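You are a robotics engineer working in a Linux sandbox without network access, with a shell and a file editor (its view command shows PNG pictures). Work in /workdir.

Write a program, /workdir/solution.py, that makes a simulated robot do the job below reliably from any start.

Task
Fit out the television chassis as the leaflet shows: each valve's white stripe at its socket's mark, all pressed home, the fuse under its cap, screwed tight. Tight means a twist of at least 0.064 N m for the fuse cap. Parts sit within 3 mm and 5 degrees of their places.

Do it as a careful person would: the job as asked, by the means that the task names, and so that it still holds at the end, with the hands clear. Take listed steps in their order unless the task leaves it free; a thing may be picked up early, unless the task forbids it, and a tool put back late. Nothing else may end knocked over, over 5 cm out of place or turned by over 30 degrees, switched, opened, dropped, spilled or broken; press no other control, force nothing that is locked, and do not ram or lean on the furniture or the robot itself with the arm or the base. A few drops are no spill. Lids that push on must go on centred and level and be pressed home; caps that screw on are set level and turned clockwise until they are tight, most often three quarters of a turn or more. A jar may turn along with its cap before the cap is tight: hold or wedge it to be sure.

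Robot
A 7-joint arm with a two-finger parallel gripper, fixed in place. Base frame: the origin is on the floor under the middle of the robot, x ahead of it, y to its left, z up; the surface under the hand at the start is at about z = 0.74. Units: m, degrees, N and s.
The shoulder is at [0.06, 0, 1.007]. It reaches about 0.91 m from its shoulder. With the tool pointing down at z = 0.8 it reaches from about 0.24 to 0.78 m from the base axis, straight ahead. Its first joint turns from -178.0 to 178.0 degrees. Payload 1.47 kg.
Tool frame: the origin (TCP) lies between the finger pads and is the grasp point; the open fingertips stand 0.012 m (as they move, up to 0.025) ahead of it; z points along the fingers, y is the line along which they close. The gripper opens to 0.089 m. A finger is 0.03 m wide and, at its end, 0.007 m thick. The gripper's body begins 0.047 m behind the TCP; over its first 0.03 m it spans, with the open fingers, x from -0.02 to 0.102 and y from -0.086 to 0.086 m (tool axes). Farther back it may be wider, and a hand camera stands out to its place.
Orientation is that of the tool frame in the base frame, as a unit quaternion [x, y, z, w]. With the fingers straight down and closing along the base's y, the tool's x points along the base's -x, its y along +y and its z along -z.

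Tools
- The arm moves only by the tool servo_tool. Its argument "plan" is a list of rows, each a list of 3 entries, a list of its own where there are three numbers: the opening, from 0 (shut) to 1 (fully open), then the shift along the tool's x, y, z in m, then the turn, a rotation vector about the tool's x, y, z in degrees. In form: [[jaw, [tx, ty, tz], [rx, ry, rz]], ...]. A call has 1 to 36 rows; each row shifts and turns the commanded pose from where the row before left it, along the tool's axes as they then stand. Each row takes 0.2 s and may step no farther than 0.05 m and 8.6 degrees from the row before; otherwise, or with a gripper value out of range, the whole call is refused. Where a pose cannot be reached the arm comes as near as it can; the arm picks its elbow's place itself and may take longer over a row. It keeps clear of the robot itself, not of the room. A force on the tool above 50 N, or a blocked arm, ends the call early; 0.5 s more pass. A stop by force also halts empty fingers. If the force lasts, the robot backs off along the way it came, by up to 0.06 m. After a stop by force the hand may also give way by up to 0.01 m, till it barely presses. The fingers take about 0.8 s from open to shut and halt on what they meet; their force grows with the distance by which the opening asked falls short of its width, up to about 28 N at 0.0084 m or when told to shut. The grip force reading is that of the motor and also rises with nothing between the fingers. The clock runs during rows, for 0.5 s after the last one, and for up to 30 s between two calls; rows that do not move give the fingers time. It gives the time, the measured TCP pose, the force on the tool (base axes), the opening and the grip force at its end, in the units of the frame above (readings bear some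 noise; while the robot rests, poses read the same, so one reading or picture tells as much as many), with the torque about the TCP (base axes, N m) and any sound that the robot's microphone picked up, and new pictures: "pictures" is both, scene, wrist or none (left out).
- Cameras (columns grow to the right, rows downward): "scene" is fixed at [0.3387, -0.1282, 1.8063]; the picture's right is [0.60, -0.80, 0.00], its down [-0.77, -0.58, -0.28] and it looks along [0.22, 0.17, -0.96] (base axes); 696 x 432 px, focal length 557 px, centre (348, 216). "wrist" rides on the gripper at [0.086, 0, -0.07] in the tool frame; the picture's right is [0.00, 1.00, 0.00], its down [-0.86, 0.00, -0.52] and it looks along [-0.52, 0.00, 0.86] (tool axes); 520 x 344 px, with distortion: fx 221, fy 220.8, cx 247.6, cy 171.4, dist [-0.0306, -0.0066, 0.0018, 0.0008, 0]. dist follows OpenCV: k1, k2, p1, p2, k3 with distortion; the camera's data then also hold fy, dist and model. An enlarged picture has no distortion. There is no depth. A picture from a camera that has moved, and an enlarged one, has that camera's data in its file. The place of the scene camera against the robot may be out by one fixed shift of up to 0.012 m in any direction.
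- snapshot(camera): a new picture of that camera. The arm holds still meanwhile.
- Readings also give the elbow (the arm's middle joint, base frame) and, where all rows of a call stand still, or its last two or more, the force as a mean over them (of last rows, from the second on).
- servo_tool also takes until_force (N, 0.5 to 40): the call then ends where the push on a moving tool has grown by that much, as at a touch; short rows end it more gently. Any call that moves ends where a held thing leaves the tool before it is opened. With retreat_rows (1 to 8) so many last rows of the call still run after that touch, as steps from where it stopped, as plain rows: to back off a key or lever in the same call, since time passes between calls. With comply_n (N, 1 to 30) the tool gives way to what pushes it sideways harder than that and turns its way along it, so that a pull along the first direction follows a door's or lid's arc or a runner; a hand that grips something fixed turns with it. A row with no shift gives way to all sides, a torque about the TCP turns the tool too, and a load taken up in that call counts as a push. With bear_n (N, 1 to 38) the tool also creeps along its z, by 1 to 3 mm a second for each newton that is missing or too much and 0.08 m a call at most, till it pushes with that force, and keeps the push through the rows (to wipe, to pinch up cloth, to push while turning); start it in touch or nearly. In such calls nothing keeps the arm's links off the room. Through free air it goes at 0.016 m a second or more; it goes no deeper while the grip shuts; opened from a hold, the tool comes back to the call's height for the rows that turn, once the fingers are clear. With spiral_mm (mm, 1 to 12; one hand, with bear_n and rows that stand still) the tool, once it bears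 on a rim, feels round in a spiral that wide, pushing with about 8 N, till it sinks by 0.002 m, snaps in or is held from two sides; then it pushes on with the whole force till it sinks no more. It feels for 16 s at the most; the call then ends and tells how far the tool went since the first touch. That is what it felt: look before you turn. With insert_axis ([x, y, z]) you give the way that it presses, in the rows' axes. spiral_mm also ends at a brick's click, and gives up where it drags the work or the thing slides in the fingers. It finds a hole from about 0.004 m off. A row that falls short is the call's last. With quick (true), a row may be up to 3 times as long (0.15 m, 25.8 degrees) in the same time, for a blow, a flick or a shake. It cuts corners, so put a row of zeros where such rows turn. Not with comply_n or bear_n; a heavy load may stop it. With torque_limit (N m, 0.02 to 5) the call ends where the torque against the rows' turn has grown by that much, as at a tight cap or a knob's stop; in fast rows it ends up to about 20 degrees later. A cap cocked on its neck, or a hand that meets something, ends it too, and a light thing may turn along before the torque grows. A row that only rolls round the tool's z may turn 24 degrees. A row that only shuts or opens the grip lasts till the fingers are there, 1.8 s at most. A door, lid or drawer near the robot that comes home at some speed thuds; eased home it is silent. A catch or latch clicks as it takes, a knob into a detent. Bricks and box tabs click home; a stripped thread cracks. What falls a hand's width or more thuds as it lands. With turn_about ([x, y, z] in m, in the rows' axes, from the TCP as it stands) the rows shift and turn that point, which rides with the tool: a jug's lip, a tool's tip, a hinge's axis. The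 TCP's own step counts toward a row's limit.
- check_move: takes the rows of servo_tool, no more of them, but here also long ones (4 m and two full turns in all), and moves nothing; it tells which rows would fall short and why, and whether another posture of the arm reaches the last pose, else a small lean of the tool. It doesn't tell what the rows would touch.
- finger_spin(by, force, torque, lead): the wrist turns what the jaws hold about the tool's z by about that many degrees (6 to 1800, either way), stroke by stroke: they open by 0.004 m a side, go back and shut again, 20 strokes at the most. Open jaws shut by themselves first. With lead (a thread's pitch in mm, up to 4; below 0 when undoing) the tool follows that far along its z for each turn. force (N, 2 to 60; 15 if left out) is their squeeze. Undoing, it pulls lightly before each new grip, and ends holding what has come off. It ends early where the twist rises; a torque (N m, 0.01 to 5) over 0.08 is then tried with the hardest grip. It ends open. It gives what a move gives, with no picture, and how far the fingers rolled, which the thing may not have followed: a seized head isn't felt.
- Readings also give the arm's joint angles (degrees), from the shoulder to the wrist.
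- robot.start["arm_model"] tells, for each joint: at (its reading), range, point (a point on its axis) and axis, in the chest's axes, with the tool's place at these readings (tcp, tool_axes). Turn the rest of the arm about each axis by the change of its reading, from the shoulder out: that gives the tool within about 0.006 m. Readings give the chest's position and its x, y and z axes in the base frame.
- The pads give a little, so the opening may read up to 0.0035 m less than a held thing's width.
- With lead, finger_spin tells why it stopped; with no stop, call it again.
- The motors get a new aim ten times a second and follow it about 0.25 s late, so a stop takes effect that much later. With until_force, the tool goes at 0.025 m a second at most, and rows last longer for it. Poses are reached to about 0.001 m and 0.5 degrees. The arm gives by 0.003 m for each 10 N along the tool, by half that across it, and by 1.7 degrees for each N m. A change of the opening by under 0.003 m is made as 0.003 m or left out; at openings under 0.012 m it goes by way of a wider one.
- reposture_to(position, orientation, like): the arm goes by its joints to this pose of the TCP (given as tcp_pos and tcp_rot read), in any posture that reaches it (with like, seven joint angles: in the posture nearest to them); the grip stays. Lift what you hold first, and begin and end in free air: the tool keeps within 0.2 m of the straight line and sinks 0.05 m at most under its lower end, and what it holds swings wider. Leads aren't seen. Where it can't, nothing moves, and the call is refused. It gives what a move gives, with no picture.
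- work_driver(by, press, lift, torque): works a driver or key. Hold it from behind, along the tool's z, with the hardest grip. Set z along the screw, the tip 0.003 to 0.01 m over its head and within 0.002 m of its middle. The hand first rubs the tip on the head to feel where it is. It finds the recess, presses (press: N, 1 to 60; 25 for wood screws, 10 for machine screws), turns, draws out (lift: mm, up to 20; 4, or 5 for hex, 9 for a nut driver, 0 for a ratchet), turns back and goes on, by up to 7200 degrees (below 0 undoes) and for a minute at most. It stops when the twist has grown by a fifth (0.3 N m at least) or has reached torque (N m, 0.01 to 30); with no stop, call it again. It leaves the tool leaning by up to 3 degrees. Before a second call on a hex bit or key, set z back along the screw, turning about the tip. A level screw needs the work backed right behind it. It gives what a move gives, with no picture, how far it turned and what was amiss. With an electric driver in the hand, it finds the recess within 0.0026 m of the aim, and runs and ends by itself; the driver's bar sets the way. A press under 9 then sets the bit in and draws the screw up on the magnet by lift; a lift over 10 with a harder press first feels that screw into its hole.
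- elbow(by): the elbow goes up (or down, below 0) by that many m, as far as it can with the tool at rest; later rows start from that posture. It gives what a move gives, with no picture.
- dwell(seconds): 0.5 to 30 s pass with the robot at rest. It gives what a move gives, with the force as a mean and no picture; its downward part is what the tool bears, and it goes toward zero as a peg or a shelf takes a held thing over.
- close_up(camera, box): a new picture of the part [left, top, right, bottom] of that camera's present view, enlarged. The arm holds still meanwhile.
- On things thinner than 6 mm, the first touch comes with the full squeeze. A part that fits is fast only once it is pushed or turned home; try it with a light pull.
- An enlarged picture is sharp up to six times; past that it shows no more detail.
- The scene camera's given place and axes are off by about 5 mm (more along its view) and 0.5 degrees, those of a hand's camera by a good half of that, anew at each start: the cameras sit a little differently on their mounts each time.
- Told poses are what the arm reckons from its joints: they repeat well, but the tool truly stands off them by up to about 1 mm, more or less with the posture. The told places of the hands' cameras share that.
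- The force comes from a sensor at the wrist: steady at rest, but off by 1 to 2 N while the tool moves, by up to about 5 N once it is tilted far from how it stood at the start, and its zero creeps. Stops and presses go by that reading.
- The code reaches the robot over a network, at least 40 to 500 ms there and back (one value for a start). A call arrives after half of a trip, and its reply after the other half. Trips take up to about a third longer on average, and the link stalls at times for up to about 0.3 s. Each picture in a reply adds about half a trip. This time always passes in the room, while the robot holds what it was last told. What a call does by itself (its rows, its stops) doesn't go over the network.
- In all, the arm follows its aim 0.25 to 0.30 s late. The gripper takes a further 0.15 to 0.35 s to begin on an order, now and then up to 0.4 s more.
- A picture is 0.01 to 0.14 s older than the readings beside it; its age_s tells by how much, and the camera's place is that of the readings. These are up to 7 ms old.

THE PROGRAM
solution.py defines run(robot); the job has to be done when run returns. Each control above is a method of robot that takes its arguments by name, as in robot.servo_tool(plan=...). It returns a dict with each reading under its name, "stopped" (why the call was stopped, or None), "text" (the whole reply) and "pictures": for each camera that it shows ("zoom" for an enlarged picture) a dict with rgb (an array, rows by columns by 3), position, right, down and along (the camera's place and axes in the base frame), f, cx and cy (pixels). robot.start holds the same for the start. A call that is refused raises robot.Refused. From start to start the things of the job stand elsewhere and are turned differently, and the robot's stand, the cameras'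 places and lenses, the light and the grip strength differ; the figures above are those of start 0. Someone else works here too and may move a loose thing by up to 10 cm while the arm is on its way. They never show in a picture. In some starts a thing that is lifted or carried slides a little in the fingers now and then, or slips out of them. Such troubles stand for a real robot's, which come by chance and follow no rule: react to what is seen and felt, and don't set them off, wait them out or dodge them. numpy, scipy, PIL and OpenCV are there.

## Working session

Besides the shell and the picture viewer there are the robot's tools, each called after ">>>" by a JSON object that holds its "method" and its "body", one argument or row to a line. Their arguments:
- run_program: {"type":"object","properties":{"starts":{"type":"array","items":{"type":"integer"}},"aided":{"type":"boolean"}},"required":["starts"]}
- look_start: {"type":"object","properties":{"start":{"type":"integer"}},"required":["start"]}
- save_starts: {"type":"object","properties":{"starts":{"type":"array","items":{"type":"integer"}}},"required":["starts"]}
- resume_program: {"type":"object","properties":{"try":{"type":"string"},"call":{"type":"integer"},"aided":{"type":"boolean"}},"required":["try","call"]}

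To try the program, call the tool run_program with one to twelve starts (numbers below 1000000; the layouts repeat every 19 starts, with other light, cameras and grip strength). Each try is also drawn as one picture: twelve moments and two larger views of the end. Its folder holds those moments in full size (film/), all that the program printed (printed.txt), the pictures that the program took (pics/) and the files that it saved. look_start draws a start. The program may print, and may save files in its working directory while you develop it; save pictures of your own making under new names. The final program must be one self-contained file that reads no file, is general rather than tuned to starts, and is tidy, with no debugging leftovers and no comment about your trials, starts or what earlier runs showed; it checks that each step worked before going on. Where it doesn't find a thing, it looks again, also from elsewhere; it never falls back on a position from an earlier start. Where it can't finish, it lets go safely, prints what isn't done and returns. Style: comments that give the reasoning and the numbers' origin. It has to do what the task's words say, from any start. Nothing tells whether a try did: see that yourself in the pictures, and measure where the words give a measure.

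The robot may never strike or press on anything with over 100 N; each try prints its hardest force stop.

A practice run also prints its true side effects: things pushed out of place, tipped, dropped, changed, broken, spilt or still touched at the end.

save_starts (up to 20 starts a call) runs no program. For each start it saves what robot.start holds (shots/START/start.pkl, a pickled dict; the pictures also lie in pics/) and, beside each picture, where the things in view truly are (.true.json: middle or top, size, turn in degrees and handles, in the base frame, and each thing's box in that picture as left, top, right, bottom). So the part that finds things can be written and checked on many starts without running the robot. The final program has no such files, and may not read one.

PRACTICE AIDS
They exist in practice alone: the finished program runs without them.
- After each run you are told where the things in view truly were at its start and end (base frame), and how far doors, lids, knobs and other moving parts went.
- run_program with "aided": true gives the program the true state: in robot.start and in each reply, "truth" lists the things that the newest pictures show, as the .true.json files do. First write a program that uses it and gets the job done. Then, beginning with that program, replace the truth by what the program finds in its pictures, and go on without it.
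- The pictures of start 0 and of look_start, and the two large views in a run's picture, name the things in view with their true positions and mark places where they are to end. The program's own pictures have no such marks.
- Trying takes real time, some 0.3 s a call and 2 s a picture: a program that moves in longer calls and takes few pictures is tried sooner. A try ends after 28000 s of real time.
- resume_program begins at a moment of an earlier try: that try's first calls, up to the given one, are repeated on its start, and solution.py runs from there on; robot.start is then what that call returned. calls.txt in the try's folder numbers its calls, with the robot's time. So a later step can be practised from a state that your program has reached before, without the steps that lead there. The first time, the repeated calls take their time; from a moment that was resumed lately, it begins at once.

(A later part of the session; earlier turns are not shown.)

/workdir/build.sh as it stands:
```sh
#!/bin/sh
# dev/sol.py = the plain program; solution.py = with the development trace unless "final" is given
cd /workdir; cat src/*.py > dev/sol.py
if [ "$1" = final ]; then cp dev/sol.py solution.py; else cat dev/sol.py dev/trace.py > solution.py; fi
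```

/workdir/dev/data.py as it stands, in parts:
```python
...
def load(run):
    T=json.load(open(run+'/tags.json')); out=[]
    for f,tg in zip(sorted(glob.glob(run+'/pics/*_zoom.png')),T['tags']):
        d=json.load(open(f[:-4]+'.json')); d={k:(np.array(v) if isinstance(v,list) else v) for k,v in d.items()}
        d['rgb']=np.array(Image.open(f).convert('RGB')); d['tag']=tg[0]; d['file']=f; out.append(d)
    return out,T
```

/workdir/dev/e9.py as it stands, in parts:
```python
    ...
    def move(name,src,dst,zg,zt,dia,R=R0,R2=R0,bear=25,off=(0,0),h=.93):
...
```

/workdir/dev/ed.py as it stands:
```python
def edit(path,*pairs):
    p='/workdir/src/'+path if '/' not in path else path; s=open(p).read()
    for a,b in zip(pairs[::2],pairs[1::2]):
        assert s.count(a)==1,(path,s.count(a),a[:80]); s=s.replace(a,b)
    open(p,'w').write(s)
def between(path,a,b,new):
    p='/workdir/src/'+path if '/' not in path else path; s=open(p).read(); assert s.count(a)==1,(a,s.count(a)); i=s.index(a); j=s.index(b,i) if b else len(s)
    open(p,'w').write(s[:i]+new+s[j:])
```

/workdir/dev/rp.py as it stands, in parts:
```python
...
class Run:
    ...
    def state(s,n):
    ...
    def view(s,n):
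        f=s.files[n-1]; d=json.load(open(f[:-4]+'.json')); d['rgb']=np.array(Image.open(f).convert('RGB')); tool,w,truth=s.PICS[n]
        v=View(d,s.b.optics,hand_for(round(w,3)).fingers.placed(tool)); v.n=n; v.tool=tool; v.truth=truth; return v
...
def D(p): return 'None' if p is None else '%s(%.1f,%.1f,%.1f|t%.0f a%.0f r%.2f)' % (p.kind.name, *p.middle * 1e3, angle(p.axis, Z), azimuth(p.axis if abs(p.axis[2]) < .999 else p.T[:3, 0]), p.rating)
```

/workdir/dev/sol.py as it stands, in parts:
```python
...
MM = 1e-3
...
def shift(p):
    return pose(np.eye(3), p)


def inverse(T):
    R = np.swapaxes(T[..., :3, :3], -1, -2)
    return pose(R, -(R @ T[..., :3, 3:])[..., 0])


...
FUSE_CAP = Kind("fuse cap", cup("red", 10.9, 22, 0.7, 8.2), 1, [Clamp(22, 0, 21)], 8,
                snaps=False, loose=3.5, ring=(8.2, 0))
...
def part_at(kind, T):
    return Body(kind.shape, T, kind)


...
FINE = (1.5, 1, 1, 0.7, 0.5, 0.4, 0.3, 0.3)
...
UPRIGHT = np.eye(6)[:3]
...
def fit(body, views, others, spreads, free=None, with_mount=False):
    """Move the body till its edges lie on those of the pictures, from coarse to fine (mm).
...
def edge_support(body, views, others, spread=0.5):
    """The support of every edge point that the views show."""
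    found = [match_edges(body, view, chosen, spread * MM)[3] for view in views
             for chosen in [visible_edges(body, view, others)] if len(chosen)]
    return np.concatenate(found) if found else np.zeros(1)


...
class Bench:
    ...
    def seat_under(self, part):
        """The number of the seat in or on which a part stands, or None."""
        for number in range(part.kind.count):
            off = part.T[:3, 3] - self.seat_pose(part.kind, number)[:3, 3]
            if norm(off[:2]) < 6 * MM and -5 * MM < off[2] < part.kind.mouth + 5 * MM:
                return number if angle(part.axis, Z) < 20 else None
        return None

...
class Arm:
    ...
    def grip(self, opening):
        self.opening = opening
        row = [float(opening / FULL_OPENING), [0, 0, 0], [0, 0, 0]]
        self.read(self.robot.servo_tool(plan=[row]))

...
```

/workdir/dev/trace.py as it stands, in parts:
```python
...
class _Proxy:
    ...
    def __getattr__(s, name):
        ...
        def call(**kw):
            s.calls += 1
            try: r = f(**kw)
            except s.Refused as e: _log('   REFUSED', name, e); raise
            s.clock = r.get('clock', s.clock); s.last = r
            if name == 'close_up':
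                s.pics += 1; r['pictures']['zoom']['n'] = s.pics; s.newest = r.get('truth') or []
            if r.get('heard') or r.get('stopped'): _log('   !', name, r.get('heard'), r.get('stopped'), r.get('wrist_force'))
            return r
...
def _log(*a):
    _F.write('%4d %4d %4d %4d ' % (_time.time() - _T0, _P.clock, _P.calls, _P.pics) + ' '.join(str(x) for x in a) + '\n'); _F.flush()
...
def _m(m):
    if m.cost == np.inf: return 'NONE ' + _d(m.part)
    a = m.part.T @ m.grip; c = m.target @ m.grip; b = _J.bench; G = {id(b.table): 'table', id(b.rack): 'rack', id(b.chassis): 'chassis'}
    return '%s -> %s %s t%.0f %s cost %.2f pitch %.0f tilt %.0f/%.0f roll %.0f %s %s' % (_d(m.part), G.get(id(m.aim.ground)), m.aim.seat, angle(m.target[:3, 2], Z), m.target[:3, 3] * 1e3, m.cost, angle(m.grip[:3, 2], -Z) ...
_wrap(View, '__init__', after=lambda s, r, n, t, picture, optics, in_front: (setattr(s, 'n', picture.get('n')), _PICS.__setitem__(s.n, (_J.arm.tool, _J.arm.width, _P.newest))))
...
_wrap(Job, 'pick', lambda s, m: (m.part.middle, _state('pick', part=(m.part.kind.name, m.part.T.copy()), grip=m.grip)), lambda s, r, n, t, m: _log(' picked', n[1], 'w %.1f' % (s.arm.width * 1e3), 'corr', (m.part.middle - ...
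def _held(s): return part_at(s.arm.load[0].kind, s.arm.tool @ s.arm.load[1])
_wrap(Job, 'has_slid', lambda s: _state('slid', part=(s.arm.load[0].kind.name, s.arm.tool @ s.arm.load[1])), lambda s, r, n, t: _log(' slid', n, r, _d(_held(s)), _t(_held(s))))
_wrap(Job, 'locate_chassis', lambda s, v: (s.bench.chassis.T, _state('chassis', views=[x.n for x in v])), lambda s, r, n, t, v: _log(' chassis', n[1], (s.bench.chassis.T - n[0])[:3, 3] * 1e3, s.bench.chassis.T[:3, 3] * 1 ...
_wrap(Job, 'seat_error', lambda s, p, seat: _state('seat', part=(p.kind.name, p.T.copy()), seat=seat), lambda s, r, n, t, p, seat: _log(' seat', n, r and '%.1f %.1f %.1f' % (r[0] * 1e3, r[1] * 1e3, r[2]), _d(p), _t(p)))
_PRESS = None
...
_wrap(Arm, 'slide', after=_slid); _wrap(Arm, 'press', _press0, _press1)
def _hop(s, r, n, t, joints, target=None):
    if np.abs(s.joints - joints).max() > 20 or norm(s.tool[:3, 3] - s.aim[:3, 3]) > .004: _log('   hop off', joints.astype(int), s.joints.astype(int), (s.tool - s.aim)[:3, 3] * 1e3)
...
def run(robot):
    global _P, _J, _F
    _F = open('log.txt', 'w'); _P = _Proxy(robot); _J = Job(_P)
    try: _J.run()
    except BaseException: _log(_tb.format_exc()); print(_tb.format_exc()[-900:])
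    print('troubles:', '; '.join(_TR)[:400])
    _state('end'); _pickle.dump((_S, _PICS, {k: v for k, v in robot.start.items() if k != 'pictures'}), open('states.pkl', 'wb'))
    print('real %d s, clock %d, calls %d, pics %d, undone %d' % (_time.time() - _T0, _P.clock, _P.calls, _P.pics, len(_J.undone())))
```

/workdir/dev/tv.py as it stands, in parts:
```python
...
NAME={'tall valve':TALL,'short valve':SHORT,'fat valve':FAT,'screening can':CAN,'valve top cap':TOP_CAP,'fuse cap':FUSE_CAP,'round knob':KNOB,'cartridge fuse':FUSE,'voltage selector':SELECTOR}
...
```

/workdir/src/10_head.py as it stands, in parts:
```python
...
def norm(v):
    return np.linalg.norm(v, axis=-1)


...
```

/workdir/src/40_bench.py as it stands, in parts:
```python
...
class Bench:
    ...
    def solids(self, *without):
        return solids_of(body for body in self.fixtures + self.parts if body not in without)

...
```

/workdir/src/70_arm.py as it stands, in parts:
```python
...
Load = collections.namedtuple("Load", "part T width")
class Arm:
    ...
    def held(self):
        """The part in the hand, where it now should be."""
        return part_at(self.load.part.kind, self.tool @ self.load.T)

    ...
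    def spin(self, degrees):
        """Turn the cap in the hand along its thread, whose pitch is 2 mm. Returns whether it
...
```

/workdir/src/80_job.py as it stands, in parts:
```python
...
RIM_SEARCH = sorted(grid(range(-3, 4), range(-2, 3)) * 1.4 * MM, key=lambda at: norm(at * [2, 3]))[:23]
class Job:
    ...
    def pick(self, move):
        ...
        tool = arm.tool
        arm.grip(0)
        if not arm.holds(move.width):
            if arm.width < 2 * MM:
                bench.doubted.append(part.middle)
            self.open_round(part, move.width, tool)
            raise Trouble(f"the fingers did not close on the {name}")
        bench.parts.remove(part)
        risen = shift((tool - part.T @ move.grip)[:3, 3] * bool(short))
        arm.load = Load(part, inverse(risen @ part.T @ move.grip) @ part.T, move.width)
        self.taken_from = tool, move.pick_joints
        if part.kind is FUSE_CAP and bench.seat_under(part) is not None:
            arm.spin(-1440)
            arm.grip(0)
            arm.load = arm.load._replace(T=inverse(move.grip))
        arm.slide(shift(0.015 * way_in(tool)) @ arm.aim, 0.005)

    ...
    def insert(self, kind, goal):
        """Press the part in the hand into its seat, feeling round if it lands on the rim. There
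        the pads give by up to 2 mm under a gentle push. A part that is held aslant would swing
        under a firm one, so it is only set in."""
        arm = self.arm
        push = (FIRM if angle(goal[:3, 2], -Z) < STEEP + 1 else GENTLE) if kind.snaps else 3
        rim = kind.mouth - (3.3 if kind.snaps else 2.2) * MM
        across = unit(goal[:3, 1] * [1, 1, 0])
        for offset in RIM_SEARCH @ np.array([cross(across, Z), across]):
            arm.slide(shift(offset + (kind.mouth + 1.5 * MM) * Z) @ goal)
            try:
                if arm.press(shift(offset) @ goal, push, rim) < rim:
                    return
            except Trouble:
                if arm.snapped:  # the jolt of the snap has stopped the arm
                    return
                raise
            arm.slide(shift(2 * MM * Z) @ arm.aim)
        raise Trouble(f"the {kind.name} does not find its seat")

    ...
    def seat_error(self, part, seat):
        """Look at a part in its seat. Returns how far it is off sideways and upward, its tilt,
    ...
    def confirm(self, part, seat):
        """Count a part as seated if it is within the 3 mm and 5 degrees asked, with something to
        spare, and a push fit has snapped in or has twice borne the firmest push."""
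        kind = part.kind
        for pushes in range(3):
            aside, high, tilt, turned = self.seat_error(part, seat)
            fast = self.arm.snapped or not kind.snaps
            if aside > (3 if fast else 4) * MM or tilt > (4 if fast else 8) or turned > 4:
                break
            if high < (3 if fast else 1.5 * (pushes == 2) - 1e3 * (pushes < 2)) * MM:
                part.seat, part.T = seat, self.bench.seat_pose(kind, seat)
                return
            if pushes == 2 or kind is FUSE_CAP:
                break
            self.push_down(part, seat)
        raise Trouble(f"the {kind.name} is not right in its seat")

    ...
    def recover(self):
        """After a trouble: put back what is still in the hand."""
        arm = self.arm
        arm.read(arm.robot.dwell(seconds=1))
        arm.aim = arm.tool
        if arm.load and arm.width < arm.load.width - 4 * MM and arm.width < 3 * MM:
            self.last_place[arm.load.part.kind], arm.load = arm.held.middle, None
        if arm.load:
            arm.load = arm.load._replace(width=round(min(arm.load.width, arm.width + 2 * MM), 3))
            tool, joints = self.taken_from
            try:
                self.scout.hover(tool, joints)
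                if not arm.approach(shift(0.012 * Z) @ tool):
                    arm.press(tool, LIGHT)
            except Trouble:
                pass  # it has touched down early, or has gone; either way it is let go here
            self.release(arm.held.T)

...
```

```bash
cd /workdir; cat > /tmp/e3.py <<'EOF'
import sys; sys.path.insert(0,'dev')
from ed import *
edit('80_job.py',
'''        risen = shift((tool - part.T @ move.grip)[:3, 3] * bool(short))
        arm.load = Load(part, inverse(risen @ part.T @ move.grip) @ part.T, move.width)
        self.taken_from = tool, move.pick_joints
        if part.kind is FUSE_CAP and bench.seat_under(part) is not None:
            arm.spin(-1440)
            arm.grip(0)
            arm.load = arm.load._replace(T=inverse(move.grip))
''','''        arm.load = Load(part, inverse(move.grip), move.width)
        self.taken_from = tool, move.pick_joints
        if part.kind is FUSE_CAP and bench.seat_under(part) is not None:  # it went on badly
            arm.spin(-1440)
            arm.grip(0)
''',
'''        """Count a part as seated if it is within the 3 mm and 5 degrees asked, with something to
        spare, and a push fit has snapped in or has twice borne the firmest push."""
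        kind = part.kind
        for pushes in range(3):
            aside, high, tilt, turned = self.seat_error(part, seat)
            fast = self.arm.snapped or not kind.snaps
            if aside > (3 if fast else 4) * MM or tilt > (4 if fast else 8) or turned > 4:
                break
            if high < (3 if fast else 1.5 * (pushes == 2) - 1e3 * (pushes < 2)) * MM:
                part.seat''','''        """Count a part as seated if it is within the 3 mm and 5 degrees asked. A push fit must
        also have been heard to snap in, or else have been pushed firmly twice."""
        kind = part.kind
        for pushes in range(3):
            aside, high, tilt, turned = self.seat_error(part, seat)
            if aside > 3 * MM or max(tilt, turned) > 4:
                break
            if high < 3 * MM if self.arm.snapped else high < 2 * MM and (pushes == 2 or not kind.snaps):
                part.seat''',
'''        if arm.load and arm.width < arm.load.width - 4 * MM and arm.width < 3 * MM:
            self.last_place[arm.load.part.kind], arm.load = arm.held.middle, None
        if arm.load:
            arm.load = arm.load._replace(width=round(min(arm.load.width, arm.width + 2 * MM), 3))
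''','''        if arm.load and arm.width < 2 * MM:
            self.last_place[arm.load.part.kind], arm.load = arm.held.middle, None
        if arm.load:  # perhaps held by a thinner piece of it now
            arm.load = arm.load._replace(width=round(arm.width + 2 * MM, 3))
''',
'''            except Trouble:
                self.recover()''','''            except (Trouble, self.arm.robot.Refused):
                self.recover()''')
edit('dev/trace.py',
'''def _held(s): return part_at(s.arm.load[0].kind, s.arm.tool @ s.arm.load[1])''','''def _held(s): return s.arm.held''',
'''r and '%.1f %.1f %.1f' % (r[0] * 1e3, r[1] * 1e3, r[2])''','''r and '%.1f %.1f %.1f %.1f' % (r[0] * 1e3, r[1] * 1e3, r[2], r[3])''',
'''def _hop(s, r, n, t, joints, target=None):''','''def _hop(s, r, n, t, joints, *a):''',
'''            if r.get('heard') or r.get('stopped'): _log''','''            if name == 'finger_spin': _log('   spin', kw, r['text'][-420:].replace('\\n', ' | '))
            if r.get('heard') or r.get('stopped'): _log''',
'''cost %.2f pitch''','''w%.0f cost %.2f pitch''',
'''m.target[:3, 3] * 1e3, m.cost,''','''m.target[:3, 3] * 1e3, m.width * 1e3, m.cost,''',
'''    print('real %d s, clock''','''    import resource; print('mem %d MB' % (resource.getrusage(resource.RUSAGE_SELF).ru_maxrss / 1024), end=' ')
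    print('real %d s, clock''')
EOF
python3 /tmp/e3.py; ./build.sh; python3 -m pyflakes dev/sol.py; grep -n 'THREAD\|\.push\b\|\.views' dev/sol.py | head; python3 -c "
import sys; sys.path.insert(0,'dev')
from sol import *
print(np.array(RIM_SEARCH)*1e3)" | tr '\n' ' '
```

```text
1955:        self.views = []  # of the part that was last inspected
2066:            self.views = self.look(part.middle, [toward(first + side, tilt) for side, tilt in tilts],
2068:            if len(self.views) < 2:
2070:            before, part = part, self.bench.recognise(part, self.views)
2095:        others, views = self.bench.solids(valve_), list(self.views)
[[ 0.   0. ]  [-1.4  0. ]  [ 1.4  0. ]  [ 0.  -1.4]  [ 0.   1.4]  [-1.4 -1.4]  [-1.4  1.4]  [ 1.4 -1.4]  [ 1.4  1.4]  [-2.8  0. ]  [ 2.8  0. ]  [-2.8 -1.4]  [-2.8  1.4]  [ 2.8 -1.4]  [ 2.8  1.4]  [-4.2  0. ]  [ 0.  -2.8]  [ 0.   2.8]  [ 4.2  0. ]  [-1.4 -2.8]  [-1.4  2.8]  [ 1.4 -2.8]  [ 1.4  2.8]] python3.13: No module named pyflakes
```

>>> {"method": "run_program", "body": {
  "starts": [11,13,15,3,10],
  "aided": true
}}

```text
start 11: the program ran to its end; ended at 2521 s after 1768 calls; force stops 0; side effects: none; picture: runs/019_start11/film.png
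truly, at the start (base frame, m): short valve middle [0.496, 0.31, 0.783], turned -90.0 degrees; short valve middle [0.56, 0.38, 0.783], turned -90.0 degrees; short valve middle [0.624, 0.31, 0.783], turned -30.0 degrees; short valve middle [0.503, 0.434, 0.762], turned -86.0 degrees; tall valve middle [0.56, 0.31, 0.794], turned -140.0 degrees; tall valve middle [0.66, 0.524, 0.755], turned -111.0 degrees; fat valve middle [0.71, 0.466, 0.762], turned 32.0 degrees; screening can middle [0.494, -0.165, 0.767], turned -9.0 degrees; screening can middle [0.562, -0.267, 0.767], turned 87.0 degrees; screening can middle [0.712, -0.081, 0.767], turned -139.0 degrees; screening can middle [0.709, 0.049, 0.767], turned 173.0 degrees; valve top cap middle [0.679, -0.16, 0.756], turned 37.0 degrees; round knob middle [0.733, -0.216, 0.756], turned -171.0 degrees; round knob middle [0.669, -0.309, 0.749], turned 81.0 degrees; voltage selector middle [0.663, -0.199, 0.755], turned 5.0 degrees; fuse cap middle [0.467, -0.218, 0.759], turned 54.0 degrees
truly, at the end (base frame, m): short valve middle [0.563, -0.067, 0.819], turned -90.0 degrees; short valve middle [0.563, -0.001, 0.819], turned -90.0 degrees; short valve middle [0.564, 0.067, 0.819], turned -90.0 degrees; short valve middle [0.564, 0.135, 0.819], turned -89.0 degrees; tall valve middle [0.632, -0.067, 0.83], turned -90.0 degrees; tall valve middle [0.632, -0.001, 0.83], turned -90.0 degrees; fat valve middle [0.632, 0.085, 0.834], turned -90.0 degrees; screening can middle [0.564, -0.067, 0.821], turned 54.0 degrees; screening can middle [0.564, -0.001, 0.821], turned -46.0 degrees; screening can middle [0.564, 0.135, 0.821], turned 0.0 degrees; screening can middle [0.564, 0.067, 0.821], turned 67.0 degrees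; valve top cap middle [0.632, 0.085, 0.882], turned -6.0 degrees; round knob middle [0.5, 0.015, 0.798], turned 126.0 degrees; round knob middle [0.5, -0.06, 0.798], turned 149.0 degrees; voltage selector middle [0.5, 0.135, 0.8], turned 90.0 degrees; fuse cap middle [0.511, 0.21, 0.811], turned 117.0 degrees
troubles: the tall valve is not right in its seat; the fat valve is not right in its seat
mem 500 MB real 1443 s, clock 2521, calls 1768, pics 339, undone 0

start 13: the program ran to its end; ended at 2439 s after 1772 calls; force stops 0; side effects: none; picture: runs/019_start13/film.png
truly, at the start (base frame, m): short valve middle [0.402, 0.324, 0.754], turned 27.0 degrees; short valve middle [0.515, 0.469, 0.754], turned 2.0 degrees; short valve middle [0.624, 0.31, 0.783], turned -30.0 degrees; short valve middle [0.47, 0.424, 0.762], turned -99.0 degrees; tall valve middle [0.56, 0.31, 0.794], turned -140.0 degrees; tall valve middle [0.612, 0.529, 0.755], turned -93.0 degrees; fat valve middle [0.688, 0.464, 0.76], turned 123.0 degrees; screening can middle [0.562, -0.137, 0.784], turned -90.0 degrees; screening can middle [0.335, -0.117, 0.76], turned -12.0 degrees; screening can middle [0.703, -0.077, 0.767], turned 177.0 degrees; screening can middle [0.697, -0.137, 0.784], turned -90.0 degrees; valve top cap middle [0.692, -0.197, 0.756], turned -90.0 degrees; round knob middle [0.54, -0.274, 0.757], turned 37.0 degrees; round knob middle [0.617, -0.189, 0.757], turned -26.0 degrees; voltage selector middle [0.69, -0.31, 0.749], turned 139.0 degrees; fuse cap middle [0.492, -0.277, 0.759], turned 92.0 degrees
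truly, at the end (base frame, m): short valve middle [0.564, -0.001, 0.819], turned -90.0 degrees; short valve middle [0.564, 0.135, 0.818], turned -90.0 degrees; short valve middle [0.564, -0.067, 0.818], turned -90.0 degrees; short valve middle [0.564, 0.067, 0.819], turned -90.0 degrees; tall valve middle [0.632, -0.067, 0.83], turned -90.0 degrees; tall valve middle [0.632, -0.001, 0.83], turned -90.0 degrees; fat valve middle [0.632, 0.085, 0.834], turned -90.0 degrees; screening can middle [0.564, -0.067, 0.821], turned -14.0 degrees; screening can middle [0.564, 0.067, 0.821], turned -20.0 degrees; screening can middle [0.564, 0.135, 0.821], turned 46.0 degrees; screening can middle [0.564, -0.001, 0.821], turned 25.0 degrees; valve top cap middle [0.632, 0.085, 0.882], turned -8.0 degrees; round knob middle [0.5, -0.06, 0.798], turned 46.0 degrees; round knob middle [0.5, 0.015, 0.798], turned -12.0 degrees; voltage selector middle [0.5, 0.135, 0.8], turned 90.0 degrees; fuse cap middle [0.511, 0.21, 0.811], turned 142.0 degrees
troubles: the short valve is not where it was
mem 561 MB real 1414 s, clock 2438, calls 1772, pics 334, undone 0

start 15: the program ran to its end; ended at 2405 s after 1602 calls; force stops 0; side effects: none; picture: runs/019_start15/film.png
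truly, at the start (base frame, m): cartridge fuse middle [0.687, -0.36, 0.764], turned -90.0 degrees; short valve middle [0.496, 0.21, 0.783], turned -90.0 degrees; short valve middle [0.605, 0.397, 0.754], turned -132.0 degrees; short valve middle [0.624, 0.21, 0.783], turned -30.0 degrees; short valve middle [0.431, 0.247, 0.754], turned 173.0 degrees; tall valve middle [0.56, 0.21, 0.794], turned -140.0 degrees; tall valve middle [0.624, 0.28, 0.794], turned -90.0 degrees; fat valve middle [0.688, 0.28, 0.799], turned -90.0 degrees; screening can middle [0.562, -0.237, 0.784], turned -90.0 degrees; screening can middle [0.614, -0.419, 0.759], turned -98.0 degrees; screening can middle [0.712, -0.171, 0.767], turned 15.0 degrees; screening can middle [0.668, -0.236, 0.767], turned 111.0 degrees; valve top cap middle [0.722, -0.325, 0.756], turned 116.0 degrees; round knob middle [0.451, -0.226, 0.755], turned 86.0 degrees; round knob middle [0.636, -0.306, 0.757], turned -96.0 degrees; voltage selector middle [0.543, -0.358, 0.755], turned -53.0 degrees
truly, at the end (base frame, m): short valve middle [0.564, -0.167, 0.818], turned -89.0 degrees; short valve middle [0.564, 0.035, 0.819], turned -91.0 degrees; short valve middle [0.564, -0.101, 0.818], turned -90.0 degrees; short valve middle [0.564, -0.033, 0.819], turned -90.0 degrees; tall valve middle [0.632, -0.167, 0.83], turned -90.0 degrees; tall valve middle [0.632, -0.101, 0.83], turned -90.0 degrees; fat valve middle [0.632, -0.015, 0.834], turned -90.0 degrees; screening can middle [0.564, -0.167, 0.821], turned -13.0 degrees; screening can middle [0.565, 0.035, 0.821], turned -21.0 degrees; screening can middle [0.565, -0.033, 0.821], turned -33.0 degrees; screening can middle [0.565, -0.101, 0.821],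 turned -39.0 degrees; valve top cap middle [0.632, -0.015, 0.882], turned 119.0 degrees; round knob middle [0.5, -0.16, 0.798], turned -46.0 degrees; round knob middle [0.501, -0.085, 0.798], turned -38.0 degrees; voltage selector middle [0.501, 0.035, 0.8], turned 90.0 degrees; fuse cap middle [0.512, 0.11, 0.811], turned 145.0 degrees
troubles: the short valve is not where it was; the fingers met something on the way to 
mem 508 MB real 1332 s, clock 2404, calls 1602, pics 316, undone 0

start 3: the program ran to its end; ended at 3019 s after 2190 calls; force stops 0; side effects: none; picture: runs/019_start3/film.png
truly, at the start (base frame, m): cartridge fuse middle [0.687, -0.26, 0.764], turned -90.0 degrees; short valve middle [0.496, 0.31, 0.783], turned -90.0 degrees; short valve middle [0.528, 0.435, 0.762], turned 74.0 degrees; short valve middle [0.624, 0.31, 0.783], turned -30.0 degrees; short valve middle [0.475, 0.464, 0.758], turned 80.0 degrees; tall valve middle [0.56, 0.31, 0.794], turned -140.0 degrees; tall valve middle [0.626, 0.459, 0.759], turned 11.0 degrees; fat valve middle [0.748, 0.405, 0.758], turned -2.0 degrees; screening can middle [0.545, -0.203, 0.767], turned -178.0 degrees; screening can middle [0.579, -0.306, 0.764], turned -90.0 degrees; screening can middle [0.707, 0.022, 0.767], turned -39.0 degrees; screening can middle [0.676, -0.134, 0.767], turned -105.0 degrees; valve top cap middle [0.763, -0.194, 0.748], turned -23.0 degrees; round knob middle [0.614, -0.214, 0.757], turned -113.0 degrees; round knob middle [0.666, -0.304, 0.749], turned 144.0 degrees; voltage selector middle [0.726, -0.278, 0.755], turned -84.0 degrees
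truly, at the end (base frame, m): short valve middle [0.563, -0.067, 0.819], turned -90.0 degrees; short valve middle [0.563, 0.135, 0.819], turned -89.0 degrees; short valve middle [0.563, -0.001, 0.819], turned -90.0 degrees; short valve middle [0.563, 0.067, 0.819], turned -90.0 degrees; tall valve middle [0.631, -0.067, 0.83], turned -90.0 degrees; tall valve middle [0.631, -0.001, 0.83], turned -90.0 degrees; fat valve middle [0.631, 0.085, 0.834], turned -88.0 degrees; screening can middle [0.563, -0.067, 0.821], turned -2.0 degrees; screening can middle [0.563, 0.135, 0.821], turned 40.0 degrees; screening can middle [0.563, 0.067, 0.822], turned 44.0 degrees; screening can middle [0.563, -0.001, 0.821], turned -15.0 degrees; valve top cap middle [0.631, 0.085, 0.882], turned 47.0 degrees; round knob middle [0.499, -0.06, 0.798], turned -131.0 degrees; round knob middle [0.499, 0.015, 0.798], turned -12.0 degrees; voltage selector middle [0.499, 0.135, 0.8], turned 90.0 degrees; fuse cap middle [0.51, 0.21, 0.811], turned -67.0 degrees
troubles: the fat valve is not right in its seat; the short valve is not where it was; the short valve does not come down freel; the short valve does not find its seat
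mem 583 MB real 1845 s, clock 3018, calls 2190, pics 373, undone 0

start 10: the program ran to its end; ended at 2641 s after 1670 calls; force stops 0; side effects: none; picture: runs/019_start10/film.png
truly, at the start (base frame, m): short valve middle [0.466, 0.167, 0.762], turned 105.0 degrees; short valve middle [0.564, 0.382, 0.754], turned 83.0 degrees; short valve middle [0.624, 0.21, 0.783], turned -30.0 degrees; short valve middle [0.491, 0.438, 0.754], turned 66.0 degrees; tall valve middle [0.56, 0.21, 0.794], turned -140.0 degrees; tall valve middle [0.648, 0.329, 0.763], turned -96.0 degrees; fat valve middle [0.743, 0.334, 0.761], turned -18.0 degrees; screening can middle [0.562, -0.237, 0.784], turned -90.0 degrees; screening can middle [0.554, -0.387, 0.767], turned -88.0 degrees; screening can middle [0.705, -0.095, 0.767], turned 155.0 degrees; screening can middle [0.697, -0.237, 0.784], turned -90.0 degrees; valve top cap middle [0.718, -0.326, 0.756], turned -139.0 degrees; round knob middle [0.656, -0.286, 0.757], turned -96.0 degrees; round knob middle [0.547, -0.288, 0.757], turned -174.0 degrees; voltage selector middle [0.588, -0.29, 0.755], turned -110.0 degrees; fuse cap middle [0.492, -0.358, 0.759], turned 90.0 degrees
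truly, at the end (base frame, m): short valve middle [0.564, -0.101, 0.819], turned -90.0 degrees; short valve middle [0.564, 0.035, 0.819], turned -89.0 degrees; short valve middle [0.564, -0.167, 0.819], turned -90.0 degrees; short valve middle [0.564, -0.033, 0.819], turned -89.0 degrees; tall valve middle [0.632, -0.167, 0.83], turned -90.0 degrees; tall valve middle [0.632, -0.101, 0.83], turned -91.0 degrees; fat valve middle [0.632, -0.015, 0.834], turned -90.0 degrees; screening can middle [0.564, -0.167, 0.821], turned -8.0 degrees; screening can middle [0.564, -0.033, 0.821], turned -27.0 degrees; screening can middle [0.564, 0.035, 0.821], turned -30.0 degrees; screening can middle [0.564, -0.101, 0.821], turned -73.0 degrees; valve top cap middle [0.632, -0.015, 0.882], turned -147.0 degrees; round knob middle [0.5, -0.085, 0.798], turned -92.0 degrees; round knob middle [0.5, -0.16, 0.798], turned -155.0 degrees; voltage selector middle [0.5, 0.035, 0.8], turned 90.0 degrees; fuse cap middle [0.511, 0.11, 0.811], turned 156.0 degrees
troubles: the short valve is not where it was; the short valve has left the fingers; the short valve is not where it was; the fingers met something on the way to 
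mem 520 MB real 1462 s, clock 2640, calls 1670, pics 330, undone 0
```

View /workdir/runs/019_start3/film.png

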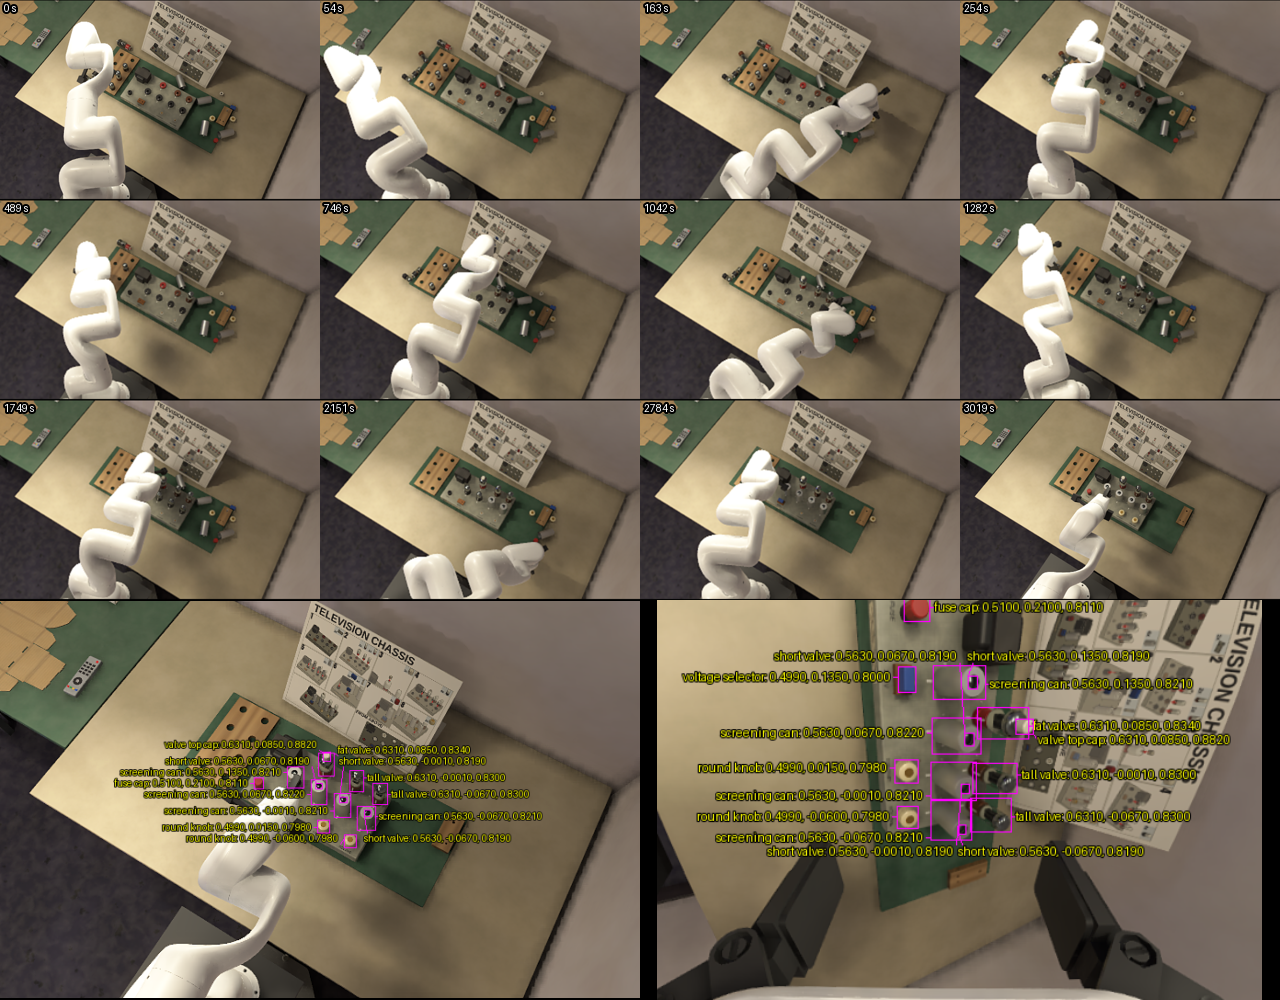

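```bash
cd /workdir; for s in 11 3 10 15; do echo == $s; grep -B4 TROUBLE runs/019_start$s/log.txt | cut -c6-230 | grep -v '^--' | head -24; done; grep -h spin runs/019_start11/log.txt | cut -c1-520
```

```text
== 11
 596  442  105    ! servo_tool snap None [2.0, -0.3, 16.4]
 598  444  105  press 12.6:0 10.7:1 9.7:2 9.4:4 9.1:6 9.0:7 6.3:6 6.0:8 5.8:9 5.1:11 4.8:12 4.5:15 4.3:16 4.0:18 3.5:20 -0.0:17 0.1:7 0.1:2 lat 2.5 off [0.3 0.5]
 614  456  108  chassis s38 [-0.4  0.   0. ] [566.6  76.8 783.5] -0.16
 614  456  108  seat s37 0.2 1.3 1.0 6.3 tall valve(632.3,-2.5,829.3|t1 a-11 r0.67) T[0.7 1.5 0.7] t1 y-84.0
 614  456  108 TROUBLE s39 the tall valve is not right in its seat 

 794  587  132    ! servo_tool snap None [3.1, 0.5, 13.4]
 797  589  132  press 12.1:0 11.1:1 10.4:2 9.2:3 7.4:3 6.9:5 6.5:6 6.3:7 5.8:10 5.0:12 4.8:13 4.6:14 4.5:16 4.1:18 0.2:15 0.0:5 0.0:2 lat 3.2 off [0.7 0.9]
 817  604  135  chassis s60 [ 0.5 -0.1  0. ] [566.6  76.8 783.5] -0.10
 817  604  135  seat s59 0.4 1.6 0.9 6.7 fat valve(632.7,84.1,834.1|t1 a6 r0.64) T[-0.7  0.9 -0.1] t1 y-97.0
 817  604  135 TROUBLE s61 the fat valve is not right in its seat 
== 3
 701  539  130    ! servo_tool snap None [3.1, -0.5, 14.5]
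 705  542  130  press 12.8:0 11.7:0 10.7:2 9.4:3 7.5:3 7.0:5 6.8:7 6.6:8 6.4:9 6.2:11 5.3:12 5.0:14 4.7:16 4.5:17 3.8:20 -0.0:15 0.3:8 0.4:3 0.4:1 lat 3.5 off [-0.6 -1.2]
 726  558  133  chassis s56 [-0.1  0.2  0. ] [566.1  78.7 784.9] 0.05
 726  558  133  seat s55 0.5 1.7 0.6 5.1 fat valve(632.0,85.3,835.5|t1 a3 r0.64) T[ 1.  -0.3 -1.5] t1 y-85.0
 726  558  133 TROUBLE s57 the fat valve is not right in its seat 

1288  957  203  slid s112 False short valve(331.7,329.0,761.2|t90 a60 r0.00) T[1.3 2.  0.8] t92 y-13.0
1295  963  203  press 5.9:-0 4.7:-0 2.4:-0 1.4:-0 -0.1:-0 -0.2:2 lat 0.4 off [0.4 0.2]
1311  975  206  recognise s113 3 short valve(331.2,328.8,754.4|t90 a60 r0.76) => short valve(333.7,330.6,754.3|t90 a60 r0.73) T[ 0.3 -0.6 -0.3] t92 y-20.0
1311  975  206 plan s114 short valve(333.7,330.6,754.3|t90 a60 r0.73) -> rack None t0 [495.1 380.7 761.9] w28 cost 3.34 pitch 60 tilt 30/60 roll 0 [ 52  34   0 101  -3  73  -5] [ 37  39   0 139  -7 -58   0] 0.3s
1318  979  207 TROUBLE s116 the short valve is not where it was 

1353 1003  212  slid s120 True short valve(498.0,302.4,819.2|t0 a-82 r0.00) T[-2.   7.6  1.8] t5 y116.0
1355 1004  212    ! servo_tool None stopped in row 4: the force on the tool changed by as much as was asked; the commanded pose now lies on the row's line, as far along as the tool got [-0.2, -0.4, 0.7]
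1355 1004  212    approach off [ 0.8 -1.6  4.8] [ 0.  -0.2 -0.1]
1356 1006  213  slid s121 False short valve(495.8,308.9,795.5|t0 a-82 r0.00) T[-1.8  8.1  1.5] t5 y116.0
1356 1006  213 TROUBLE s122 the short valve does not come down freely 

1716 1285  227  press 13.0:2 12.7:4 12.0:7 9.4:5 9.4:7 9.3:10 9.7:2 lat 2.0 off [-2.3 -2. ]
1729 1296  227  press 13.2:1 12.5:3 12.3:5 12.0:7 10.0:6 10.0:8 10.0:11 9.8:3 9.8:2 lat 2.7 off [-0.1  2.5]
1739 1303  227  press 14.3:5 14.1:7 14.1:10 14.3:3 14.3:0 lat 1.3 off [-0.  -0.1]
1752 1314  227  press 13.7:2 12.7:3 12.7:5 12.0:7 9.8:5 9.8:8 9.8:9 9.8:3 9.8:2 lat 3.3 off [2.2 1.3]
1754 1315  227 TROUBLE s134 the short valve does not find its seat 
== 10
1158  762  168  chassis s85 [ 0.  -0.4  0. ] [568.3 -21.9 784.9] -0.11
1158  762  168  seat s84 0.8 0.9 1.0 0.1 short valve(565.4,-100.6,819.4|t1 a-3 r0.55) T[-1.4  0.6 -0.4] t1 y-90.0
1172  772  171  recognise s86 3 short valve(492.3,438.9,754.4|t90 a-23 r0.72) => short valve(492.7,438.9,754.4|t90 a-22 r0.73) T[-1.7 -0.9 -0.4] t92 y66.0
1172  772  171 plan s87 short valve(492.7,438.9,754.4|t90 a-22 r0.73) -> rack None t0 [561.7 280.8 761.9] w28 cost 3.37 pitch 60 tilt 30/60 roll 0 [34 58  0 62 25 78 47] [ 28  38   0 140  -1 -59   0] 0.4s
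1180  777  172 TROUBLE s89 the short valve is not where it was 

1323  868  189  chassis s102 [-0.1 -0.2  0. ] [567.9 -21.8 784.9] -0.17
1323  868  189  seat s101 0.7 0.6 0.3 0.9 short valve(565.2,-32.8,819.0|t0 a10 r0.61) T[-1.2  0.8 -0. ] t0 y-90.0
1335  877  192  recognise s103 3 short valve(565.0,383.1,754.3|t90 a-16 r0.74) => short valve(565.4,382.8,754.4|t90 a-16 r0.74) T[-1.4 -0.8 -0.4] t92 y83.0
1335  877  192 plan s104 short valve(565.4,382.8,754.4|t90 a-16 r0.74) -> rack None t0 [497.7 210.8 761.9] w28 cost 3.77 pitch 75 tilt 15/75 roll 0 [32 55  0 65 12 69 43] [ 48  65   0  64 -43 112 146] 0.3s
1350  884  193 TROUBLE s106 the short valve has left the fingers 
1356  888  193    ! servo_tool None stopped in row 3: the force on the tool changed by as much as was asked; the commanded pose now lies on the row's line, as far along as the tool got [0.3, 0.0, 0.3]
1356  888  193    approach off [0.5 0.3 4. ] [0. 0. 0.]
1372  900  196  recognise s107 3 short valve(563.8,384.4,770.2|t90 a-16 r0.74) => short valve(561.6,386.6,754.4|t90 a-16 r0.73) T[-1.6 -0.6 -0.4] t92 y84.0
1372  900  196 plan s108 short valve(561.6,386.6,754.4|t90 a-16 r0.73) -> rack None t0 [561.7 280.8 761.9] w28 cost 3.85 pitch 60 tilt 30/60 roll 5 [27 67  0 44 23 87 37] [ 28  39   0 140  -1 -60   0] 0.3s
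1380  904  197 TROUBLE s110 the short valve is not where it was 

2052 1338  274  recognise s171 3 voltage selector(363.3,-281.6,746.9|t90 a-90 r0.61) => voltage selector(364.0,-280.3,746.9|t90 a-89 r0.65) T[-1.   1.3  0.1] t90 y1.0
2052 1338  274 plan s172 voltage selector(364.0,-280.3,746.9|t90 a-89 r0.65) -> chassis 0 t0 [502.   35.4 795.9] w28 cost 5.46 pitch 15 tilt 75/15 roll 0 [ -62   67    0   64   29  117 -157] [  3  19   0 113   1  61   3] 1.6s
2064 1344  275    ! servo_tool None stopped in row 3: the force on the tool changed by as much as was asked; the commanded pose now lies on the row's line, as far along as the tool got [0.8, -1.6, 0.5]
2064 1344  275    approach off [-0.3 -0.6  9.4] [-0.2  0.1 -0. ]
2064 1344  275 TROUBLE s174 the fingers met something on the way to the voltage selector 
== 15
1025  721  161  chassis s79 [0.2 0.4 0. ] [567.  -21.7 784.3] -0.10
1025  721  161  seat s78 0.7 0.7 1.0 0.3 short valve(564.7,-33.3,818.5|t1 a12 r0.62) T[-0.7  0.3  0.5] t1 y-90.0
1037  730  164  recognise s80 3 short valve(605.6,396.7,753.7|t90 a-40 r0.76) => short valve(605.7,396.5,753.7|t90 a-40 r0.78) T[-0.7  0.5  0.3] t92 y-132.0
1037  730  164 plan s81 short valve(605.7,396.5,753.7|t90 a-40 r0.78) -> rack None t0 [560.3 280.  761.3] w28 cost 3.58 pitch 60 tilt 30/60 roll 5 [25 64  0 51 30 75 53] [ 28  38   0 141  -1 -60   0] 0.3s
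1045  735  165 TROUBLE s83 the short valve is not where it was 

1835 1274  261  recognise s159 3 voltage selector(332.2,-312.0,746.3|t90 a-90 r0.68) => voltage selector(332.2,-312.2,746.3|t90 a-90 r0.69) T[-0.2  0.2  0.7] t90 y0.0
1835 1274  261 plan s160 voltage selector(332.2,-312.2,746.3|t90 a-90 r0.69) -> chassis 0 t0 [501.   35.3 795.3] w28 cost 5.46 pitch 15 tilt 75/15 roll 0 [ -66   71    0   57   26  121 -158] [  3  19   0 114   1  61   3] 1.6s
1847 1280  262    ! servo_tool None stopped in row 3: the force on the tool changed by as much as was asked; the commanded pose now lies on the row's line, as far along as the tool got [-0.4, -0.6, -0.1]
1847 1280  262    approach off [ 0.6 -0.4  8.9] [-0.   0.2  0.1]
1847 1280  262 TROUBLE s162 the fingers met something on the way to the voltage selector 
1289 2242 1605  312    spin {'by': 360, 'force': 25, 'lead': 2, 'torque': 0.1} : [0.5118, 0.2094, 0.8357] | tcp_rot: [0.967, 0.254, -0.002, 0.001] | wrist_force: [-0.5, 0.2, -0.6] | mean force: [-0.52, 0.15, -0.6] | ft_torque: [-0.03, -0.05, 0.0] | grip_width: 0.0339 | finger_force: 0.1 | joint angles: [18.8, 15.7, 6.3, 120.3, -2.5, 44.4, -2.7] | elbow: [0.1811, 0.0469, 1.2751] | chest position: [-0.0, 0.0001, 1.007] | chest axes: [[1.0, 0.0, 0.0], [0.0, 1.0, 0.0], [0.0, 0.0, 1.0]] | fingers rolled: 360.0 | strokes
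1308 2271 1606  312    spin {'by': 360, 'force': 25, 'lead': 2, 'torque': 0.1} s: [0.5115, 0.2091, 0.8343] | tcp_rot: [0.967, 0.255, -0.006, 0.003] | wrist_force: [-0.5, 0.2, -0.6] | mean force: [-0.51, 0.03, -0.53] | ft_torque: [-0.02, -0.07, 0.0] | grip_width: 0.0339 | finger_force: 0.1 | joint angles: [16.5, 16.1, 8.8, 120.0, -3.7, 44.8, -1.9] | elbow: [0.183, 0.045, 1.2741] | chest position: [-0.0, 0.0001, 1.007] | chest axes: [[1.0, 0.0, 0.0], [0.0, 1.0, 0.0], [0.0, 0.0, 1.0]] | fingers rolled: 360.0 | strokes
1328 2299 1607  312    spin {'by': 360, 'force': 25, 'lead': 2, 'torque': 0.1}  | wrist_force: [-0.7, 0.2, -0.5] | mean force: [-0.67, 0.13, -0.57] | ft_torque: [-0.03, -0.08, 0.01] | grip_width: 0.0333 | finger_force: 0.1 | joint angles: [52.7, 18.5, -29.1, 119.3, 12.3, 46.1, 98.5] | elbow: [0.1629, 0.0929, 1.2701] | chest position: [-0.0, 0.0001, 1.007] | chest axes: [[1.0, 0.0, 0.0], [0.0, 1.0, 0.0], [0.0, 0.0, 1.0]] | fingers rolled: 316.0 | strokes: 4 | stopped: the twist at the wrist rose to the torque asked 
1328 2299 1607  312    ! finger_spin None the twist at the wrist rose to the torque asked for [-0.7, 0.2, -0.5]
```

```bash
cd /workdir; cat > dev/t51.py <<'EOF'
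# the last look before a pick
import sys; sys.path.insert(0,'dev')
from rp import *
for run in sys.argv[1:]:
    R=Run(run); out=[]
    for n,st in enumerate(R.S):
        if st['tag']!='pick': continue
        b,part=R.state(n)
        if st['pics']+1>len(R.files): continue
        v=R.view(st['pics']+1); others=b.solids(part)
        e0=edge_support(part,[v],others)
        seen=fit(part_at(part.kind,part.T),[v],others,FINE,UPRIGHT[:2]); e=edge_support(seen,[v],others)
        c=[x for x in v.truth if NAME.get(x['name']) is part.kind]
        t=(np.array(min(c,key=lambda x:norm(part.middle-x['centre']))['centre'])-part.middle)*1e3 if c else None
        if e.mean()<0.42 or norm(seen.middle-part.middle)>.002 or len(e)<25: print(run,n,'pic',v.n,D(part),len(e),'%.2f %.2f'%(e0.mean(),e.mean()),(seen.middle-part.middle)[:2]*1e3,t)
EOF
python3 dev/t51.py 019_3 019_10 019_11 019_13 019_15; grep -c snap runs/019_start*/log.txt
```

```text
019_3 115 pic 207 short valve(333.7,330.6,754.3|t90 a60 r0.00) 61 0.69 0.86 [-1.66 -3.  ] [ 0.32 -0.64 -0.3 ]
019_3 119 pic 211 short valve(333.6,330.4,754.3|t90 a60 r0.00) 62 0.64 0.85 [-1.18 -1.83] [ 0.37 -0.42 -0.25]
019_3 176 pic 279 screening can(390.6,-273.9,758.5|t90 a-30 r0.00) 108 0.32 0.56 [-2.01  1.39] [ 0.4  -0.12  1.48]
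019_10 28 pic 95 tall valve(648.8,330.0,762.4|t90 a174 r0.00) 72 0.43 0.53 [ 2.09 -1.3 ] [-0.84 -0.96  0.6 ]
019_10 88 pic 172 short valve(492.7,438.9,754.4|t90 a-22 r0.00) 62 0.62 0.78 [-4.17  1.79] [-1.69 -0.87 -0.41]
019_10 105 pic 193 short valve(565.4,382.8,754.4|t90 a-16 r0.00) 63 0.52 0.82 [-2.52  1.1 ] [-1.41 -0.84 -0.39]
019_10 109 pic 197 short valve(561.6,386.6,754.4|t90 a-16 r0.00) 62 0.55 0.82 [-3.45  1.51] [-1.6  -0.55 -0.41]
019_13 82 pic 167 short valve(401.6,323.7,754.8|t90 a-84 r0.00) 62 0.63 0.79 [-0.5   3.25] [ 0.43  0.29 -0.8 ]
019_13 112 pic 203 short valve(514.6,468.8,756.1|t94 a92 r0.00) 68 0.53 0.72 [0.29 2.16] [ 0.38  0.16 -2.1 ]
019_15 82 pic 165 short valve(605.7,396.5,753.7|t90 a-40 r0.00) 62 0.61 0.76 [-3.05  2.83] [-0.69  0.53  0.26]
019_15 86 pic 169 short valve(605.6,396.5,753.7|t90 a-40 r0.00) 63 0.61 0.84 [-1.89  1.78] [-0.62  0.5   0.26]
runs/019_start10/log.txt:15
runs/019_start11/log.txt:17
runs/019_start13/log.txt:15
runs/019_start15/log.txt:15
runs/019_start3/log.txt:17
```

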